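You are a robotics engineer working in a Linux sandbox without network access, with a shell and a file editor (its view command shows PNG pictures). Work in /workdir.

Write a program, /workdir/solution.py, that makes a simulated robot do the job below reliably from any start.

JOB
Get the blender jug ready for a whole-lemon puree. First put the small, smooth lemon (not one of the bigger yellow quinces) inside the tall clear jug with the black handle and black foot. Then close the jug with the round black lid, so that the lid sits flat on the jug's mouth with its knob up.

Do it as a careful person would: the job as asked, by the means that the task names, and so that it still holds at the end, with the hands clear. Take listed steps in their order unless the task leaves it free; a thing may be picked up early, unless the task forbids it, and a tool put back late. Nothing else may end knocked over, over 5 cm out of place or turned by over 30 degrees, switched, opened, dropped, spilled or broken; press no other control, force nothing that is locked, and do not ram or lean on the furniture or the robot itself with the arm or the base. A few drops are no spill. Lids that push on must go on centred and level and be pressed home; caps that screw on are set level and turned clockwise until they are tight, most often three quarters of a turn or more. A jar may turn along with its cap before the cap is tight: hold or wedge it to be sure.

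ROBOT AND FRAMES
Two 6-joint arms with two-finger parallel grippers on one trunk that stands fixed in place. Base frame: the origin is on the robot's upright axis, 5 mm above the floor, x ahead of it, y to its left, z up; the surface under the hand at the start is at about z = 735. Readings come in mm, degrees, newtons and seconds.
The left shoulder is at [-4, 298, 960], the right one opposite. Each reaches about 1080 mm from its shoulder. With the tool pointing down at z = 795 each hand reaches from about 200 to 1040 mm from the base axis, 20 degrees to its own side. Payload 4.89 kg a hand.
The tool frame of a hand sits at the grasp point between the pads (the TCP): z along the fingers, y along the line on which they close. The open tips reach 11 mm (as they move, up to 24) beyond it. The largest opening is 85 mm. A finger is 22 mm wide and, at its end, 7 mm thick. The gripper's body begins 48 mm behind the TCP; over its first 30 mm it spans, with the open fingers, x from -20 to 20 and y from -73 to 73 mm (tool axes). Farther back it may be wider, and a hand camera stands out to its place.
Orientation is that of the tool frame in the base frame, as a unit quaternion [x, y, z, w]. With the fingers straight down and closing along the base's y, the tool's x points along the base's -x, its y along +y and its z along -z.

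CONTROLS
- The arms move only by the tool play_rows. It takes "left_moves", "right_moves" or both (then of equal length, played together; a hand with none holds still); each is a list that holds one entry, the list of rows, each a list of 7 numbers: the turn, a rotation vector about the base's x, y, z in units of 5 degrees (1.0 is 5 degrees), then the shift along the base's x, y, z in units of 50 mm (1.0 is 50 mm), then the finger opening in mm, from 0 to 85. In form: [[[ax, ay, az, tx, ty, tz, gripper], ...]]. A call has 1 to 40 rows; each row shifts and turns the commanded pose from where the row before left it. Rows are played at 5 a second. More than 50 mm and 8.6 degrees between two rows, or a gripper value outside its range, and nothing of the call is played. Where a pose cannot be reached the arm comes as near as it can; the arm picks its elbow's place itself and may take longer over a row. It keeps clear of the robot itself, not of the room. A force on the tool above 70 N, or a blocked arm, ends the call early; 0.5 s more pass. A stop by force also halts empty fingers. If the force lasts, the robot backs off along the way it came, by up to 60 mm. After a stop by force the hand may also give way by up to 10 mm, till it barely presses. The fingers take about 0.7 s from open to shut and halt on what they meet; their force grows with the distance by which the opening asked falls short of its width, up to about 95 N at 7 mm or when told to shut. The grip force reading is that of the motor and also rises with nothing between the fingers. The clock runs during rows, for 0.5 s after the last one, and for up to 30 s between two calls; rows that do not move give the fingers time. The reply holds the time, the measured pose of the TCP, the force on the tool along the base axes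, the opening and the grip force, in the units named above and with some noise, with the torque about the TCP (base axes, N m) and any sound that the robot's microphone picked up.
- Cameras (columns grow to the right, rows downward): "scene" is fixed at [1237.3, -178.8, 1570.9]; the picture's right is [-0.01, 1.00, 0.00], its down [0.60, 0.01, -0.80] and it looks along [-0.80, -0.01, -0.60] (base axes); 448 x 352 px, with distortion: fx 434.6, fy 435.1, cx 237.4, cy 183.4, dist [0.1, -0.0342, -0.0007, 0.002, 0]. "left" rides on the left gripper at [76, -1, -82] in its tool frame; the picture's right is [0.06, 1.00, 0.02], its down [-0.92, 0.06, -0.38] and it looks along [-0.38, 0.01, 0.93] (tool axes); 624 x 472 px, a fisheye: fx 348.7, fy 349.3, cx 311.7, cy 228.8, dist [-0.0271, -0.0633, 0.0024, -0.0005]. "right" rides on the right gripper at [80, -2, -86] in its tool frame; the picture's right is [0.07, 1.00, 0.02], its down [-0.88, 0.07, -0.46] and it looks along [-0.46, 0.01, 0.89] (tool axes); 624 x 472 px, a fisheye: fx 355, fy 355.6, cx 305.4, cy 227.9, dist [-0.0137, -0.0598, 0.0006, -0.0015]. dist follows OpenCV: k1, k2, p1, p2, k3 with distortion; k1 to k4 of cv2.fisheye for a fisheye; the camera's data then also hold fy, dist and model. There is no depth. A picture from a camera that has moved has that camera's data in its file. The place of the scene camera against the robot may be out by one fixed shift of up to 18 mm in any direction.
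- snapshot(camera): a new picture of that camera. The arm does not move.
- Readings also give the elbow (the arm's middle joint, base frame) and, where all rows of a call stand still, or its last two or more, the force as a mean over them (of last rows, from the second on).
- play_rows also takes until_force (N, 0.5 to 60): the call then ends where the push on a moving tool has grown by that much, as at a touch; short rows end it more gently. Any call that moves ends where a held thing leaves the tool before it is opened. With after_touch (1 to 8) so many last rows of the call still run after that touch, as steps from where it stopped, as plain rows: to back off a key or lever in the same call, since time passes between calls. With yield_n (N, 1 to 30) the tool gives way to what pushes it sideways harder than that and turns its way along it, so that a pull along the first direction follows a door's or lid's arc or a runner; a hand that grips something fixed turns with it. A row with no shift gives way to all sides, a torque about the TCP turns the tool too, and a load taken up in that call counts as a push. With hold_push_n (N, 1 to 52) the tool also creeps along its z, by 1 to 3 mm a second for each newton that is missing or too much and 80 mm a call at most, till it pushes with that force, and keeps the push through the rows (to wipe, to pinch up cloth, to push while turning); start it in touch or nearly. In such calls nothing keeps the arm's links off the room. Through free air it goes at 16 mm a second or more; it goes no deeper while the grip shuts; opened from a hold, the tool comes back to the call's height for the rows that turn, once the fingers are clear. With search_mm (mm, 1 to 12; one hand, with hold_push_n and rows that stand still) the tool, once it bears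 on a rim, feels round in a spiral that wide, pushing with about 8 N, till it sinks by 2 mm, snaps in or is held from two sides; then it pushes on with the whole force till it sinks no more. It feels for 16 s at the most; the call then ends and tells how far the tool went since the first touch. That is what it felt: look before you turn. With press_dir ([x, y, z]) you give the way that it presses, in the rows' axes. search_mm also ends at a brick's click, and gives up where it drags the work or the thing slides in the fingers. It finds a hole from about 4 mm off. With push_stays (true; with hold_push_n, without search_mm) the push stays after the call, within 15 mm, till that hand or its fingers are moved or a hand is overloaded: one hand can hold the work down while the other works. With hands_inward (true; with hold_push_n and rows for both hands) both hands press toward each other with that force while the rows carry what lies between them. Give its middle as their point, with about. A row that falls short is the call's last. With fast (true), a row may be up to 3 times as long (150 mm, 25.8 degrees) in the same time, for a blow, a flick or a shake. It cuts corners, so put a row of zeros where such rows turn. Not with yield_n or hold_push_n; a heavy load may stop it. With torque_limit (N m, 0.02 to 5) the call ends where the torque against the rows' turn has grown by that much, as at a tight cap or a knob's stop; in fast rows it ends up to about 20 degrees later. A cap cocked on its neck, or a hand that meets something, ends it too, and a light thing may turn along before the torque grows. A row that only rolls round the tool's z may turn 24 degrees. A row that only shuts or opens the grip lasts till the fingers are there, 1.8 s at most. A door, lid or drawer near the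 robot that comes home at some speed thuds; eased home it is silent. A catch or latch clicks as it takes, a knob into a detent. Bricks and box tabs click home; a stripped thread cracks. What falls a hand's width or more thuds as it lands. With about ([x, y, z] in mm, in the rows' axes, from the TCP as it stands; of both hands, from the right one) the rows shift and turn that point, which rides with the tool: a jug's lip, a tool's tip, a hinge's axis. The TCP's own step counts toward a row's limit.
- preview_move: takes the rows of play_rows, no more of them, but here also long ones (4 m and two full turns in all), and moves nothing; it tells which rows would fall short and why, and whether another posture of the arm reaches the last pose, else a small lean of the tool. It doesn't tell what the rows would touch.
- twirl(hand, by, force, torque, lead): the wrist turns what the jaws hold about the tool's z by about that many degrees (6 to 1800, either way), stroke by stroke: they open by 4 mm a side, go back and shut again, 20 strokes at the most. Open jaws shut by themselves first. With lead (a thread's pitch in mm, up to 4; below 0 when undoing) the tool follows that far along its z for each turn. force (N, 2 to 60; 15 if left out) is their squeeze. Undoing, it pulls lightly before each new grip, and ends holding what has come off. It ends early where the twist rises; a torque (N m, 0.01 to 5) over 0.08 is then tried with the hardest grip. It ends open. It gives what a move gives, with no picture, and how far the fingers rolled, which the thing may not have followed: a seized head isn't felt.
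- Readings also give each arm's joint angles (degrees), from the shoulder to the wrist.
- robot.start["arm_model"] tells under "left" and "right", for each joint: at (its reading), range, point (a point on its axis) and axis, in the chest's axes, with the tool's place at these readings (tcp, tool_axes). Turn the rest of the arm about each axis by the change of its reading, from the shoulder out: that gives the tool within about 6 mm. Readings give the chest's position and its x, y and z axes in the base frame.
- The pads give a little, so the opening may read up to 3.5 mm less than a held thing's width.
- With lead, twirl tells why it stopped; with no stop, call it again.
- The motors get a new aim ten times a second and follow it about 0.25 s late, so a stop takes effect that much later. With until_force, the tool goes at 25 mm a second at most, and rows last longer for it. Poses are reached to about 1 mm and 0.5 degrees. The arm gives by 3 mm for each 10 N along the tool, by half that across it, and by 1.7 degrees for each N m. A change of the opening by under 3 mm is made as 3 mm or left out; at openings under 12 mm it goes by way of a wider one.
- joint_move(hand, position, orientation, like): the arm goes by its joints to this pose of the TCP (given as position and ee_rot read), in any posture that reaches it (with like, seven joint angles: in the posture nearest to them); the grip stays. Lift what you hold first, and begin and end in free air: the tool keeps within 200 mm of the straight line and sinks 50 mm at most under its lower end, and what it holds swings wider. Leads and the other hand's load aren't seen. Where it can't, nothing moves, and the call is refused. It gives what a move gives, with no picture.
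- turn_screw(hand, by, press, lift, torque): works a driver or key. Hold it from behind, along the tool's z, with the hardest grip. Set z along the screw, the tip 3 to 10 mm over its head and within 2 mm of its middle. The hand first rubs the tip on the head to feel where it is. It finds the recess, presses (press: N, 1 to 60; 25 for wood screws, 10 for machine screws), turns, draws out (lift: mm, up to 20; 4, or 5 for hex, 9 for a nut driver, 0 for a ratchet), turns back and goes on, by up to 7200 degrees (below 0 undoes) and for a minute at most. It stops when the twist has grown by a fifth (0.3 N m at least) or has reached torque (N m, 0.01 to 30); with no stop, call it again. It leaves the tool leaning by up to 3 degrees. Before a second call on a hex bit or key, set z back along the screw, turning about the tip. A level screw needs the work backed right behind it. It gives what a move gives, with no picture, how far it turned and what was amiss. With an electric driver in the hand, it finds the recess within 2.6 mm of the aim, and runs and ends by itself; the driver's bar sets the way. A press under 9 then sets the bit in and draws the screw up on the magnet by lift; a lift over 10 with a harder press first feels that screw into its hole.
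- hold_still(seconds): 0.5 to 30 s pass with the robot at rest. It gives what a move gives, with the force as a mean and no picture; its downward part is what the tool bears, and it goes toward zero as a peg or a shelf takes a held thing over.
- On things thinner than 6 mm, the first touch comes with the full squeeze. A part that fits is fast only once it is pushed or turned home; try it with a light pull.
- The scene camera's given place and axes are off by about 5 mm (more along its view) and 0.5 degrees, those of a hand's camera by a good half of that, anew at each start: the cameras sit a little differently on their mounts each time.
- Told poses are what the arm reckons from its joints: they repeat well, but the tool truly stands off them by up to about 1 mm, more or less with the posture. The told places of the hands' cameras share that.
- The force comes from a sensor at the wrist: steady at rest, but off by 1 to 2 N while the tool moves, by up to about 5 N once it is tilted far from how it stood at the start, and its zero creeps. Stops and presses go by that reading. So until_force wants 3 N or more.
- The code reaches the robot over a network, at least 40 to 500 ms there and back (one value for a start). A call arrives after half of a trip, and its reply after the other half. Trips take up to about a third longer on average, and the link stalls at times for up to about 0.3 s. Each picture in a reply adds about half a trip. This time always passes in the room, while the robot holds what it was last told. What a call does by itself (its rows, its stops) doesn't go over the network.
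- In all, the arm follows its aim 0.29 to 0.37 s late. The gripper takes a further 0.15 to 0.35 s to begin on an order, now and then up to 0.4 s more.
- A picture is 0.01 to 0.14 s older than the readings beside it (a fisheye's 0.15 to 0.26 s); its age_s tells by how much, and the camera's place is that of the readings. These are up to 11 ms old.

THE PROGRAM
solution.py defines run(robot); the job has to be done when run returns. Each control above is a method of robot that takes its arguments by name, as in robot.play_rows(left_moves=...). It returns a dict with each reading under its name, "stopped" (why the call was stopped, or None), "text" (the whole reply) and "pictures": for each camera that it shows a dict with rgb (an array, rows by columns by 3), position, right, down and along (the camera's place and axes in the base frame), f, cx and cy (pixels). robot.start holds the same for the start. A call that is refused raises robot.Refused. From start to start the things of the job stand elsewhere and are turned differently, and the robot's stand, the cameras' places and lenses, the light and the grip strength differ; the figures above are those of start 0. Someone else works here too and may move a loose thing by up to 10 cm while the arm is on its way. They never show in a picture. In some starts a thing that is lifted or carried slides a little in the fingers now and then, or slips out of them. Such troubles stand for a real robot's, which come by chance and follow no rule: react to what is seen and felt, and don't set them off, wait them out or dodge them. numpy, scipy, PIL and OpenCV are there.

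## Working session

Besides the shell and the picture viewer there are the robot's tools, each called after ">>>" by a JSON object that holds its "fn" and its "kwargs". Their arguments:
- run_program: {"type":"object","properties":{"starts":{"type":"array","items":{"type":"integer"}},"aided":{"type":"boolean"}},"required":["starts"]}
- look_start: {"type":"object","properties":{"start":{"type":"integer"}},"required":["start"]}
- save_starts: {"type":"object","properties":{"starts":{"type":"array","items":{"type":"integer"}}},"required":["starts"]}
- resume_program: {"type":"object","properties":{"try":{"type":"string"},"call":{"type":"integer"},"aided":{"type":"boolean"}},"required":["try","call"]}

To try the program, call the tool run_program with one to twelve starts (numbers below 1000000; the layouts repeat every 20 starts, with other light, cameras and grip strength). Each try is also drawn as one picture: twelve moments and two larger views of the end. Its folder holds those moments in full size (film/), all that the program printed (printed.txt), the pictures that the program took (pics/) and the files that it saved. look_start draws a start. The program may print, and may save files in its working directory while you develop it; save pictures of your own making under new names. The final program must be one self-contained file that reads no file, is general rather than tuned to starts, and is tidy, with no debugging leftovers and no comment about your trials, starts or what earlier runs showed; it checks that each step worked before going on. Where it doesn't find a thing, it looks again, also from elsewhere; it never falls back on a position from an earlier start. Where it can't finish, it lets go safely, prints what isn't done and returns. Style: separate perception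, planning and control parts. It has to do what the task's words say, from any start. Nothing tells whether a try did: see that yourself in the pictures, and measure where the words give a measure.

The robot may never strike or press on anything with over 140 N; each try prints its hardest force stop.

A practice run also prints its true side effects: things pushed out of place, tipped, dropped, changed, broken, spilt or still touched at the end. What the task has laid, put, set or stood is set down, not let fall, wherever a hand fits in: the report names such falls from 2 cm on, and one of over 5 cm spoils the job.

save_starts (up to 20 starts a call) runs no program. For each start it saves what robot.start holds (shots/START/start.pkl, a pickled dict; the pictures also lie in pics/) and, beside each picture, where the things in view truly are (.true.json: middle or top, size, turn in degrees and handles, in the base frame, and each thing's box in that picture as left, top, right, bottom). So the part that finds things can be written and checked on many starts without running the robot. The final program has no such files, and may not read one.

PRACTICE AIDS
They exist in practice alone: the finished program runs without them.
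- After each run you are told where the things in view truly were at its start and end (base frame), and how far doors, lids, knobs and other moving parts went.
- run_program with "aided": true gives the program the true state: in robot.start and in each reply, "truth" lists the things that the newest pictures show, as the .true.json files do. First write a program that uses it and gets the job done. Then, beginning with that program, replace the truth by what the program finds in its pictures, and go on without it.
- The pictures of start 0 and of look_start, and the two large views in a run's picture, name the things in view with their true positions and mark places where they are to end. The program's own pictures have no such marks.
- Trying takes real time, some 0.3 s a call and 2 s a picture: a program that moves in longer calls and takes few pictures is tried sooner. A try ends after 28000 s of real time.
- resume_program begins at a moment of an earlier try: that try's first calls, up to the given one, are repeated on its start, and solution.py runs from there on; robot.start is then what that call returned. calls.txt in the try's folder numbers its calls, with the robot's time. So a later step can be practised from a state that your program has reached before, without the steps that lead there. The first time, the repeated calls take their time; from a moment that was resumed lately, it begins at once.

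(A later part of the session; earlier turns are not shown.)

>>> {"fn": "run_program", "kwargs": {"starts": [230,231,232,233,234,235,236,237,238,239]}}

```text
start 230: the program ran to its end; ended at 158 s after 87 calls; force stops 0; side effects: none; picture: runs/053_start230/film.png
truly, at the start (base frame, mm): lemon middle [745.0, -430.0, 749.0], turned -93.0 degrees; blender jug middle [576.0, 24.0, 817.0], turned -161.0 degrees; blender lid middle [491.0, 212.0, 739.0], turned 178.0 degrees; pink rose middle [464.0, -290.0, 788.0], turned -93.0 degrees; red rose middle [446.0, -322.0, 791.0], turned -93.0 degrees; evening primrose flower middle [489.0, -323.0, 785.0], turned -91.0 degrees; open primrose flower middle [452.0, -453.0, 802.0], turned -93.0 degrees; short yarrow sprig middle [458.0, -312.0, 754.0], turned -93.0 degrees; mint sprig middle [523.0, -318.0, 758.0], turned -94.0 degrees; pink yarrow sprig middle [444.0, -365.0, 755.0], turned -93.0 degrees; peppermint sprig middle [441.0, -446.0, 790.0], turned -93.0 degrees; mixing beaker middle [448.0, -449.0, 801.0], turned -155.0 degrees; thyme sprig middle [538.0, -349.0, 754.0], turned -92.0 degrees; white yarrow sprig middle [461.0, -381.0, 764.0], turned -91.0 degrees; lemon balm sprig middle [516.0, -351.0, 762.0], turned -92.0 degrees; rosebud sprig middle [502.0, -379.0, 763.0], turned -92.0 degrees
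truly, at the end (base frame, mm): lemon middle [595.0, 12.0, 775.0], turned 18.0 degrees; blender jug middle [576.0, 24.0, 817.0], turned -161.0 degrees; blender lid middle [598.0, 31.0, 920.0], turned 168.0 degrees; open primrose flower middle [452.0, -453.0, 802.0], turned -93.0 degrees; mixing beaker middle [448.0, -449.0, 801.0], turned -155.0 degrees; peppermint sprig middle [441.0, -446.0, 790.0], turned -93.0 degrees; mortar middle [475.0, 429.0, 768.0], turned -57.0 degrees; lid middle [555.0, 530.0, 794.0], turned -35.0 degrees; red rose middle [446.0, -322.0, 791.0], turned -93.0 degrees; wooden spoon middle [470.0, -755.0, 877.0], turned 26.0 degrees; evening primrose flower middle [489.0, -323.0, 785.0], turned -91.0 degrees; white yarrow sprig middle [461.0, -381.0, 764.0], turned -91.0 degrees; pink rose middle [464.0, -290.0, 788.0], turned -93.0 degrees; pink yarrow sprig middle [444.0, -365.0, 755.0], turned -93.0 degrees; marigold sprig middle [484.0, -379.0, 761.0], turned -91.0 degrees; rosebud sprig middle [502.0, -379.0, 763.0], turned -92.0 degrees
truly, parts that move: spray button slides from 0 (shut) to 5 (open) mm: -0 at the start, -0 to -0 on the way, -0 at the end; lid safety pin slides from 0 (shut) to 5 (open) mm: -0 at the start, -0 to -0 on the way, -0 at the end; dial turns from 0 (shut) to 355 (open) degrees: 0 at the start, 0 to 0 on the way, 0 at the end
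Done: the lemon is in the jug and the lid sits flat on its mouth.

start 231: the program ran to its end; ended at 156 s after 87 calls; force stops 0; side effects: none; picture: runs/053_start231/film.png
truly, at the start (base frame, mm): lemon middle [691.0, -438.0, 708.0], turned -95.0 degrees; blender jug middle [465.0, 41.0, 778.0], turned -90.0 degrees; blender lid middle [465.0, 226.0, 698.0], turned -81.0 degrees; lid safety pin middle [465.0, -5.0, 873.0], slid to -0.0 (shut 0.0, open 5.0); screw cap middle [703.0, 2.0, 795.0], turned -177.0 degrees; mallow flower middle [462.0, -304.0, 734.0], turned -95.0 degrees; crumpled tissue middle [658.0, -309.0, 708.0]; evening primrose flower middle [433.0, -317.0, 745.0], turned -93.0 degrees; pink rose middle [408.0, -283.0, 748.0], turned -95.0 degrees; oval grater middle [557.0, -285.0, 699.0], turned -107.0 degrees; chopping board middle [601.0, -252.0, 685.0], turned -88.0 degrees; measuring jug middle [720.0, 244.0, 750.0], turned 130.0 degrees; plastic stopper middle [630.0, -365.0, 695.0], turned -95.0 degrees; mint sprig middle [468.0, -313.0, 717.0], turned -96.0 degrees; thyme sprig middle [483.0, -346.0, 712.0], turned -94.0 degrees; red rose middle [388.0, -315.0, 750.0], turned -95.0 degrees
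truly, at the end (base frame, mm): lemon middle [478.0, 45.0, 735.0], turned 62.0 degrees; blender jug middle [465.0, 40.0, 778.0], turned -90.0 degrees; blender lid middle [464.0, 63.0, 884.0], turned -82.0 degrees; open primrose flower middle [389.0, -450.0, 763.0], turned -95.0 degrees; mixing beaker middle [386.0, -445.0, 762.0], turned -157.0 degrees; peppermint sprig middle [379.0, -442.0, 751.0], turned -95.0 degrees; wooden spoon middle [397.0, -761.0, 832.0], turned 23.0 degrees; mortar middle [452.0, 428.0, 721.0], turned -81.0 degrees; red rose middle [388.0, -315.0, 750.0], turned -95.0 degrees; bunch of leaves middle [386.0, -445.0, 706.0], turned -95.0 degrees; jar lid middle [447.0, 585.0, 722.0], turned -139.0 degrees; evening primrose flower middle [433.0, -317.0, 745.0], turned -93.0 degrees; white yarrow sprig middle [402.0, -376.0, 724.0], turned -94.0 degrees; lid middle [578.0, 533.0, 748.0], turned -56.0 degrees; marigold sprig middle [425.0, -375.0, 721.0], turned -94.0 degrees; pink rose middle [408.0, -283.0, 748.0], turned -95.0 degrees
truly, parts that move: lid safety pin slides from 0 (shut) to 5 (open) mm: -0 at the start, -0 to -0 on the way, -0 at the end; spray button slides from 0 (shut) to 4 (open) mm: -0 at the start, -0 to -0 on the way, -0 at the end; dial turns from 0 (shut) to 355 (open) degrees: 0 at the start, 0 to 0 on the way, 0 at the end
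Done: the lemon is in the jug and the lid sits flat on its mouth.

start 232: the program ran to its end; ended at 282 s after 161 calls; force stops 0; side effects: none; picture: runs/053_start232/film.png
truly, at the start (base frame, mm): lemon middle [699.0, -419.0, 703.0], turned -95.0 degrees; blender jug middle [649.0, 9.0, 772.0], turned -7.0 degrees; blender lid middle [499.0, 210.0, 693.0], turned -175.0 degrees; pink rose middle [429.0, -264.0, 742.0], turned -83.0 degrees; mallow flower middle [473.0, -288.0, 729.0], turned -95.0 degrees; evening primrose flower middle [445.0, -301.0, 739.0], turned -93.0 degrees; measuring jug middle [736.0, 241.0, 746.0], turned 147.0 degrees; red rose middle [401.0, -300.0, 744.0], turned -95.0 degrees; mint sprig middle [479.0, -297.0, 712.0], turned -96.0 degrees; oval grater middle [567.0, -269.0, 695.0], turned -107.0 degrees; thyme sprig middle [493.0, -329.0, 707.0], turned -94.0 degrees; crumpled tissue middle [666.0, -292.0, 703.0]; lemon balm sprig middle [471.0, -331.0, 717.0], turned -93.0 degrees; wilted primrose flower middle [444.0, -363.0, 723.0], turned -104.0 degrees; screw cap middle [787.0, 395.0, 786.0], turned -64.0 degrees; short yarrow sprig middle [413.0, -289.0, 708.0], turned -95.0 degrees
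truly, at the end (base frame, mm): lemon middle [607.0, 26.0, 728.0], turned -9.0 degrees; blender jug middle [649.0, 9.0, 772.0], turned -7.0 degrees; blender lid middle [625.0, 11.0, 876.0], turned -171.0 degrees; open primrose flower middle [403.0, -432.0, 757.0], turned -95.0 degrees; mixing beaker middle [399.0, -427.0, 756.0], turned -157.0 degrees; peppermint sprig middle [392.0, -424.0, 745.0], turned -95.0 degrees; wooden spoon middle [411.0, -737.0, 825.0], turned 24.0 degrees; bunch of leaves middle [399.0, -427.0, 701.0], turned -95.0 degrees; red rose middle [401.0, -300.0, 744.0], turned -95.0 degrees; evening primrose flower middle [445.0, -301.0, 739.0], turned -93.0 degrees; white yarrow sprig middle [414.0, -359.0, 718.0], turned -92.0 degrees; wide cooking pot middle [440.0, -715.0, 779.0], turned -95.0 degrees; marigold sprig middle [438.0, -358.0, 715.0], turned -93.0 degrees; mortar middle [539.0, 446.0, 714.0], turned -62.0 degrees; rosebud sprig middle [455.0, -359.0, 717.0], turned -93.0 degrees; pink yarrow sprig middle [398.0, -342.0, 710.0], turned -95.0 degrees
truly, parts that move: lid safety pin slides from 0 (shut) to 5 (open) mm: -0 at the start, -0 to -0 on the way, -0 at the end; spray button slides from 0 (shut) to 5 (open) mm: -0 at the start, -0 to -0 on the way, -0 at the end; kitchen scale tare button slides from 0 (shut) to 2 (open) mm: -0 at the start, -0 to -0 on the way, -0 at the end; dial turns from 0 (shut) to 355 (open) degrees: 0 at the start, 0 to 0 on the way, 0 at the end
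Trouble: the left hand has lost what it held.
Trouble: the left hand has lost what it held.
Done: the lemon is in the jug and the lid sits flat on its mouth.

start 233: the program ran to its end; ended at 273 s after 153 calls; force stops 0; side effects: none; picture: runs/053_start233/film.png
truly, at the start (base frame, mm): lemon middle [796.0, -267.0, 760.0], turned -85.0 degrees; blender jug middle [466.0, 159.0, 827.0], turned -145.0 degrees; blender lid middle [453.0, 343.0, 750.0], turned -9.0 degrees; pink rose middle [503.0, -168.0, 799.0], turned -85.0 degrees; red rose middle [489.0, -202.0, 802.0], turned -85.0 degrees; evening primrose flower middle [532.0, -196.0, 795.0], turned -83.0 degrees; jar lid middle [648.0, 275.0, 851.0], turned -86.0 degrees; short yarrow sprig middle [500.0, -190.0, 765.0], turned -85.0 degrees; mint sprig middle [564.0, -187.0, 768.0], turned -86.0 degrees; bottle cap middle [485.0, -103.0, 741.0], turned -85.0 degrees; pink yarrow sprig middle [493.0, -243.0, 766.0], turned -85.0 degrees; thyme sprig middle [584.0, -216.0, 764.0], turned -84.0 degrees; screw cap middle [703.0, 155.0, 867.0], turned 167.0 degrees; white yarrow sprig middle [512.0, -257.0, 775.0], turned -83.0 degrees; lemon balm sprig middle [562.0, -220.0, 773.0], turned -84.0 degrees; patterned bowl middle [533.0, -219.0, 757.0], turned -85.0 degrees
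truly, at the end (base frame, mm): lemon middle [466.0, 183.0, 785.0], turned -6.0 degrees; blender jug middle [466.0, 159.0, 827.0], turned -145.0 degrees; blender lid middle [486.0, 172.0, 929.0], turned -23.0 degrees; wooden spoon middle [572.0, -622.0, 888.0], turned 33.0 degrees; mortar middle [417.0, 549.0, 778.0], turned -77.0 degrees; open primrose flower middle [513.0, -329.0, 813.0], turned -85.0 degrees; mixing beaker middle [509.0, -325.0, 812.0], turned -147.0 degrees; peppermint sprig middle [502.0, -323.0, 801.0], turned -85.0 degrees; wide cooking pot middle [595.0, -596.0, 838.0], turned -85.0 degrees; jar lid middle [379.0, 673.0, 778.0], turned -69.0 degrees; salve jar middle [379.0, 673.0, 756.0], turned -69.0 degrees; jar lid middle [648.0, 275.0, 851.0], turned -86.0 degrees; left heat knob middle [497.0, -679.0, 759.0], turned to 0.0 degrees (shut 0.0, open 130.0); pestle middle [599.0, 539.0, 751.0], turned -91.0 degrees
truly, parts that move: lid safety pin slides from 0 (shut) to 5 (open) mm: -0 at the start, -0 to -0 on the way, -0 at the end; left heat knob turns from 0 (shut) to 130 (open) degrees: 0 at the start, 0 to 0 on the way, 0 at the end; spray button slides from 0 (shut) to 5 (open) mm: -0 at the start, -0 to -0 on the way, -0 at the end; dial turns from 0 (shut) to 355 (open) degrees: 0 at the start, 0 to 0 on the way, 0 at the end
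Trouble: the lid slid in the fingers.
Trouble: the lid has moved.
Done: the lemon is in the jug and the lid sits flat on its mouth.

start 234: the program ran to its end; ended at 170 s after 87 calls; force stops 0; side effects: none; picture: runs/053_start234/film.png
truly, at the start (base frame, mm): lemon middle [702.0, -344.0, 774.0], turned -87.0 degrees; blender jug middle [352.0, 52.0, 842.0], turned 93.0 degrees; blender lid middle [353.0, 278.0, 764.0], turned -122.0 degrees; lid safety pin middle [350.0, 95.0, 934.0], slid to -0.0 (shut 0.0, open 5.0); measuring jug middle [642.0, 311.0, 823.0], turned 153.0 degrees; screw cap middle [617.0, 466.0, 884.0], turned -48.0 degrees; pink rose middle [409.0, -232.0, 814.0], turned -87.0 degrees; red rose middle [394.0, -267.0, 816.0], turned -87.0 degrees; evening primrose flower middle [438.0, -262.0, 809.0], turned -85.0 degrees; mallow flower middle [463.0, -246.0, 799.0], turned -87.0 degrees
truly, at the end (base frame, mm): lemon middle [339.0, 47.0, 799.0], turned 14.0 degrees; blender jug middle [351.0, 52.0, 842.0], turned 92.0 degrees; blender lid middle [352.0, 27.0, 944.0], turned -155.0 degrees; wooden spoon middle [463.0, -694.0, 905.0], turned 31.0 degrees; open primrose flower middle [413.0, -396.0, 827.0], turned -87.0 degrees; screw cap middle [617.0, 466.0, 884.0], turned -48.0 degrees; mixing beaker middle [409.0, -392.0, 826.0], turned -149.0 degrees; peppermint sprig middle [402.0, -389.0, 815.0], turned -87.0 degrees; lid middle [479.0, 605.0, 821.0], turned -130.0 degrees; mortar middle [399.0, 511.0, 789.0], turned -58.0 degrees; wide cooking pot middle [488.0, -668.0, 854.0], turned -87.0 degrees; red rose middle [394.0, -267.0, 816.0], turned -87.0 degrees; lavender oil bottle middle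 [479.0, 605.0, 786.0], turned -130.0 degrees; pestle middle [515.0, 479.0, 765.0], turned -117.0 degrees; white yarrow sprig middle [415.0, -323.0, 788.0], turned -85.0 degrees; evening primrose flower middle [438.0, -262.0, 809.0], turned -85.0 degrees
truly, parts that move: lid safety pin slides from 0 (shut) to 5 (open) mm: -0 at the start, -0 to -0 on the way, -0 at the end; spray button slides from 0 (shut) to 5 (open) mm: -0 at the start, -0 to -0 on the way, -0 at the end; dial turns from 0 (shut) to 355 (open) degrees: 0 at the start, 0 to 0 on the way, 0 at the end
Done: the lemon is in the jug and the lid sits flat on its mouth.

start 235: the program ran to its end; ended at 177 s after 87 calls; force stops 0; side effects: none; picture: runs/053_start235/film.png
truly, at the start (base frame, mm): lemon middle [762.0, -461.0, 728.0], turned -93.0 degrees; blender jug middle [555.0, 41.0, 802.0], turned -10.0 degrees; blender lid middle [565.0, 257.0, 717.0], turned 163.0 degrees; evening primrose flower middle [483.0, -340.0, 767.0], turned -92.0 degrees; pink rose middle [455.0, -305.0, 769.0], turned -94.0 degrees; red rose middle [435.0, -340.0, 772.0], turned -93.0 degrees; mint sprig middle [520.0, -335.0, 737.0], turned -94.0 degrees; thyme sprig middle [537.0, -370.0, 732.0], turned -92.0 degrees; short yarrow sprig middle [448.0, -328.0, 733.0], turned -93.0 degrees; lemon balm sprig middle [512.0, -372.0, 743.0], turned -92.0 degrees; open primrose flower middle [440.0, -483.0, 786.0], turned -93.0 degrees; clover sprig middle [451.0, -346.0, 728.0], turned -93.0 degrees; pink yarrow sprig middle [433.0, -386.0, 735.0], turned -93.0 degrees; rosemary sprig middle [499.0, -399.0, 735.0], turned -92.0 degrees; rosebud sprig middle [496.0, -402.0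, 743.0], turned -91.0 degrees; white yarrow sprig middle [451.0, -404.0, 744.0], turned -91.0 degrees
truly, at the end (base frame, mm): lemon middle [509.0, 59.0, 755.0], turned 2.0 degrees; blender jug middle [555.0, 41.0, 802.0], turned -10.0 degrees; blender lid middle [531.0, 45.0, 915.0], turned 144.0 degrees; open primrose flower middle [440.0, -483.0, 786.0], turned -93.0 degrees; peppermint sprig middle [429.0, -475.0, 773.0], turned -93.0 degrees; mixing beaker middle [436.0, -478.0, 785.0], turned -156.0 degrees; red rose middle [435.0, -340.0, 772.0], turned -93.0 degrees; evening primrose flower middle [483.0, -340.0, 767.0], turned -92.0 degrees; mortar middle [501.0, 491.0, 740.0], turned -103.0 degrees; pink rose middle [455.0, -305.0, 769.0], turned -94.0 degrees; white yarrow sprig middle [451.0, -404.0, 744.0], turned -91.0 degrees; pink yarrow sprig middle [433.0, -386.0, 735.0], turned -93.0 degrees; marigold sprig middle [477.0, -402.0, 741.0], turned -91.0 degrees; rosebud sprig middle [496.0, -402.0, 743.0], turned -91.0 degrees; mallow flower middle [513.0, -326.0, 755.0], turned -93.0 degrees; rosemary sprig middle [499.0, -399.0, 735.0], turned -92.0 degrees
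truly, parts that move: spray button slides from 0 (shut) to 4 (open) mm: -0 at the start, -0 to -0 on the way, -0 at the end
Done: the lemon is in the jug and the lid sits flat on its mouth.

start 236: the program ran to its end; ended at 223 s after 118 calls; force stops 0; side effects: none; picture: runs/053_start236/film.png
truly, at the start (base frame, mm): lemon middle [782.0, -417.0, 852.0], turned -91.0 degrees; blender jug middle [546.0, 28.0, 927.0], turned -91.0 degrees; blender lid middle [514.0, 248.0, 842.0], turned 134.0 degrees; pink rose middle [470.0, -274.0, 896.0], turned -91.0 degrees; red rose middle [452.0, -310.0, 899.0], turned -91.0 degrees
truly, at the end (base frame, mm): lemon middle [528.0, 41.0, 880.0], turned -12.0 degrees; blender jug middle [546.0, 28.0, 927.0], turned -91.0 degrees; blender lid middle [546.0, 52.0, 1039.0], turned 116.0 degrees; open primrose flower middle [463.0, -452.0, 911.0], turned -91.0 degrees; peppermint sprig middle [452.0, -445.0, 898.0], turned -91.0 degrees; mixing beaker middle [459.0, -448.0, 910.0], turned -153.0 degrees; red rose middle [452.0, -310.0, 899.0], turned -91.0 degrees; mortar middle [514.0, 472.0, 871.0], turned -47.0 degrees; wooden spoon middle [495.0, -781.0, 996.0], turned 28.0 degrees; lid middle [583.0, 596.0, 904.0], turned -79.0 degrees; jar lid middle [417.0, 668.0, 873.0], turned -60.0 degrees; evening primrose flower middle [500.0, -308.0, 891.0], turned -88.0 degrees; pink rose middle [470.0, -274.0, 896.0], turned -91.0 degrees; white yarrow sprig middle [471.0, -373.0, 869.0], turned -88.0 degrees; pink yarrow sprig middle [452.0, -356.0, 859.0], turned -91.0 degrees; marigold sprig middle [496.0, -370.0, 866.0], turned -89.0 degrees
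truly, parts that move: spray button slides from 0 (shut) to 6 (open) mm: -0 at the start, -0 to -0 on the way, -0 at the end; lid safety pin slides from 0 (shut) to 5 (open) mm: -0 at the start, -0 to -0 on the way, -0 at the end
Trouble: the lid has moved.
Done: the lemon is in the jug and the lid sits flat on its mouth.

start 237: the program ran to its end; ended at 217 s after 118 calls; force stops 0; side effects: none; picture: runs/053_start237/film.png
truly, at the start (base frame, mm): lemon middle [741.0, -408.0, 799.0], turned -92.0 degrees; blender jug middle [629.0, 70.0, 869.0], turned 175.0 degrees; blender lid middle [556.0, 275.0, 789.0], turned -19.0 degrees; pink rose middle [454.0, -269.0, 840.0], turned -92.0 degrees; evening primrose flower middle [480.0, -301.0, 836.0], turned -89.0 degrees; red rose middle [436.0, -302.0, 843.0], turned -92.0 degrees; mallow flower middle [508.0, -288.0, 825.0], turned -93.0 degrees; mint sprig middle [514.0, -296.0, 808.0], turned -93.0 degrees; short yarrow sprig middle [448.0, -291.0, 805.0], turned -92.0 degrees; thyme sprig middle [530.0, -327.0, 805.0], turned -92.0 degrees; lemon balm sprig middle [508.0, -330.0, 813.0], turned -91.0 degrees; pink yarrow sprig middle [435.0, -345.0, 806.0], turned -92.0 degrees; open primrose flower middle [444.0, -434.0, 853.0], turned -92.0 degrees; white yarrow sprig middle [452.0, -361.0, 814.0], turned -90.0 degrees; rosemary sprig middle [497.0, -356.0, 807.0], turned -90.0 degrees; rosebud sprig middle [494.0, -359.0, 814.0], turned -91.0 degrees
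truly, at the end (base frame, mm): lemon middle [641.0, 50.0, 826.0], turned -13.0 degrees; blender jug middle [629.0, 70.0, 869.0], turned 175.0 degrees; blender lid middle [652.0, 67.0, 973.0], turned -36.0 degrees; open primrose flower middle [444.0, -434.0, 853.0], turned -92.0 degrees; mixing beaker middle [440.0, -430.0, 852.0], turned -154.0 degrees; peppermint sprig middle [433.0, -427.0, 841.0], turned -92.0 degrees; jar lid middle [601.0, 533.0, 895.0], turned 120.0 degrees; wooden spoon middle [466.0, -741.0, 933.0], turned 26.0 degrees; mortar middle [492.0, 483.0, 817.0], turned -122.0 degrees; jar lid middle [441.0, 598.0, 819.0], turned -73.0 degrees; red rose middle [436.0, -302.0, 843.0], turned -92.0 degrees; evening primrose flower middle [480.0, -301.0, 836.0], turned -89.0 degrees; white yarrow sprig middle [452.0, -361.0, 814.0], turned -90.0 degrees; pink rose middle [454.0, -269.0, 840.0], turned -92.0 degrees; marigold sprig middle [475.0, -359.0, 812.0], turned -91.0 degrees; wide cooking pot middle [493.0, -717.0, 881.0], turned -92.0 degrees
truly, parts that move: spray button slides from 0 (shut) to 5 (open) mm: -0 at the start, -0 to -0 on the way, -0 at the end; dial turns from 0 (shut) to 355 (open) degrees: 0 at the start, 0 to 0 on the way, 0 at the end; lid safety pin slides from 0 (shut) to 5 (open) mm: -0 at the start, -0 to 3.6 on the way, 3.5 at the end
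Trouble: the lid has moved.
Done: the lemon is in the jug and the lid sits flat on its mouth.

start 238: the program ran to its end; ended at 230 s after 127 calls; force stops 0; side effects: none; picture: runs/053_start238/film.png
truly, at the start (base frame, mm): lemon middle [759.0, -480.0, 772.0], turned -94.0 degrees; blender jug middle [515.0, 55.0, 848.0], turned -176.0 degrees; blender lid middle [595.0, 248.0, 761.0], turned 85.0 degrees
truly, at the end (base frame, mm): lemon middle [556.0, 36.0, 801.0], turned 8.0 degrees; blender jug middle [515.0, 55.0, 848.0], turned -176.0 degrees; blender lid middle [542.0, 56.0, 964.0], turned 68.0 degrees; open primrose flower middle [429.0, -500.0, 832.0], turned -94.0 degrees; peppermint sprig middle [418.0, -491.0, 818.0], turned -94.0 degrees; mixing beaker middle [425.0, -495.0, 830.0], turned -156.0 degrees; red rose middle [425.0, -353.0, 817.0], turned -94.0 degrees; evening primrose flower middle [474.0, -353.0, 812.0], turned -92.0 degrees; pink rose middle [446.0, -317.0, 814.0], turned -94.0 degrees; bunch of leaves middle [425.0, -495.0, 769.0], turned -94.0 degrees; white yarrow sprig middle [441.0, -418.0, 788.0], turned -91.0 degrees; mortar middle [503.0, 509.0, 785.0], turned -70.0 degrees; pink yarrow sprig middle [422.0, -400.0, 779.0], turned -94.0 degrees; marigold sprig middle [467.0, -417.0, 785.0], turned -92.0 degrees; rosebud sprig middle [487.0, -417.0, 787.0], turned -92.0 degrees; mallow flower middle [505.0, -339.0, 800.0], turned -94.0 degrees
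truly, parts that move: lid safety pin slides from 0 (shut) to 5 (open) mm: -0 at the start, -0 to -0 on the way, -0 at the end; spray button slides from 0 (shut) to 5 (open) mm: -0 at the start, -0 to -0 on the way, -0 at the end
Trouble: the left hand has lost what it held.
Done: the lemon is in the jug and the lid sits flat on its mouth.

start 239: the program ran to its end; ended at 224 s after 130 calls; force stops 0; side effects: none; picture: runs/053_start239/film.png
truly, at the start (base frame, mm): lemon middle [718.0, -276.0, 697.0], turned -83.0 degrees; blender jug middle [452.0, 96.0, 765.0], turned -83.0 degrees; blender lid middle [351.0, 292.0, 688.0], turned 102.0 degrees; evening primrose flower middle [450.0, -212.0, 733.0], turned -82.0 degrees; pink rose middle [423.0, -193.0, 736.0], turned -86.0 degrees; red rose middle [408.0, -220.0, 738.0], turned -83.0 degrees; mint sprig middle [483.0, -202.0, 706.0], turned -84.0 degrees; thyme sprig middle [503.0, -230.0, 702.0], turned -83.0 degrees; lemon balm sprig middle [482.0, -236.0, 711.0], turned -82.0 degrees; oval grater middle [561.0, -158.0, 689.0], turned -95.0 degrees; short yarrow sprig middle [418.0, -207.0, 703.0], turned -83.0 degrees; crumpled tissue middle [662.0, -161.0, 697.0]; rosemary sprig middle [474.0, -262.0, 704.0], turned -82.0 degrees; rosebud sprig middle [471.0, -266.0, 712.0], turned -81.0 degrees; pink yarrow sprig middle [413.0, -261.0, 704.0], turned -83.0 degrees; open primrose flower middle [435.0, -346.0, 750.0], turned -83.0 degrees
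truly, at the end (base frame, mm): lemon middle [432.0, 105.0, 723.0], turned 5.0 degrees; blender jug middle [452.0, 96.0, 765.0], turned -83.0 degrees; blender lid middle [450.0, 117.0, 867.0], turned 88.0 degrees; wooden spoon middle [503.0, -638.0, 818.0], turned 35.0 degrees; open primrose flower middle [435.0, -346.0, 750.0], turned -83.0 degrees; mixing beaker middle [431.0, -343.0, 749.0], turned -145.0 degrees; wide cooking pot middle [526.0, -611.0, 772.0], turned -83.0 degrees; peppermint sprig middle [424.0, -341.0, 738.0], turned -83.0 degrees; mortar middle [353.0, 579.0, 711.0], turned -101.0 degrees; lid middle [464.0, 636.0, 737.0], turned -143.0 degrees; screw cap middle [637.0, 542.0, 780.0], turned -106.0 degrees; pestle middle [500.0, 533.0, 689.0], turned -133.0 degrees; lavender oil bottle middle [464.0, 636.0, 706.0], turned -143.0 degrees; red rose middle [408.0, -220.0, 738.0], turned -83.0 degrees; white yarrow sprig middle [433.0, -274.0, 712.0], turned -82.0 degrees; marigold sprig middle [454.0, -268.0, 710.0], turned -82.0 degrees
truly, parts that move: left heat knob turns from 0 (shut) to 130 (open) degrees: 0 at the start, 0 to 0 on the way, 0 at the end; spray button slides from 0 (shut) to 5 (open) mm: -0 at the start, -0 to -0 on the way, -0 at the end; lid safety pin slides from 0 (shut) to 5 (open) mm: -0 at the start, -0 to -0 on the way, -0 at the end
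Trouble: the lid slid in the fingers.
Done: the lemon is in the jug and the lid sits flat on its mouth.
```

```bash
cd /workdir && cmp solution.py v/solution_053.py && cmp solution.py runs/053_start239/solution.py && echo same; ls runs | tail -3; python - <<'E'
import cv2,glob,numpy as np
ims=[]
for n in range(230,240):
    f=sorted(glob.glob(f'/workdir/runs/053_start{n}/film/*.png'))[-1]
    im=cv2.resize(cv2.imread(f),(448,352)); cv2.putText(im,str(n),(4,16),0,.6,(0,255,255),2); ims.append(im)
ims+= [np.zeros_like(ims[0])]*2
cv2.imwrite('/tmp/ends.png',np.vstack([np.hstack(ims[i:i+4]) for i in (0,4,8)]))
E
```

```text
same
053_start237
053_start238
053_start239
```

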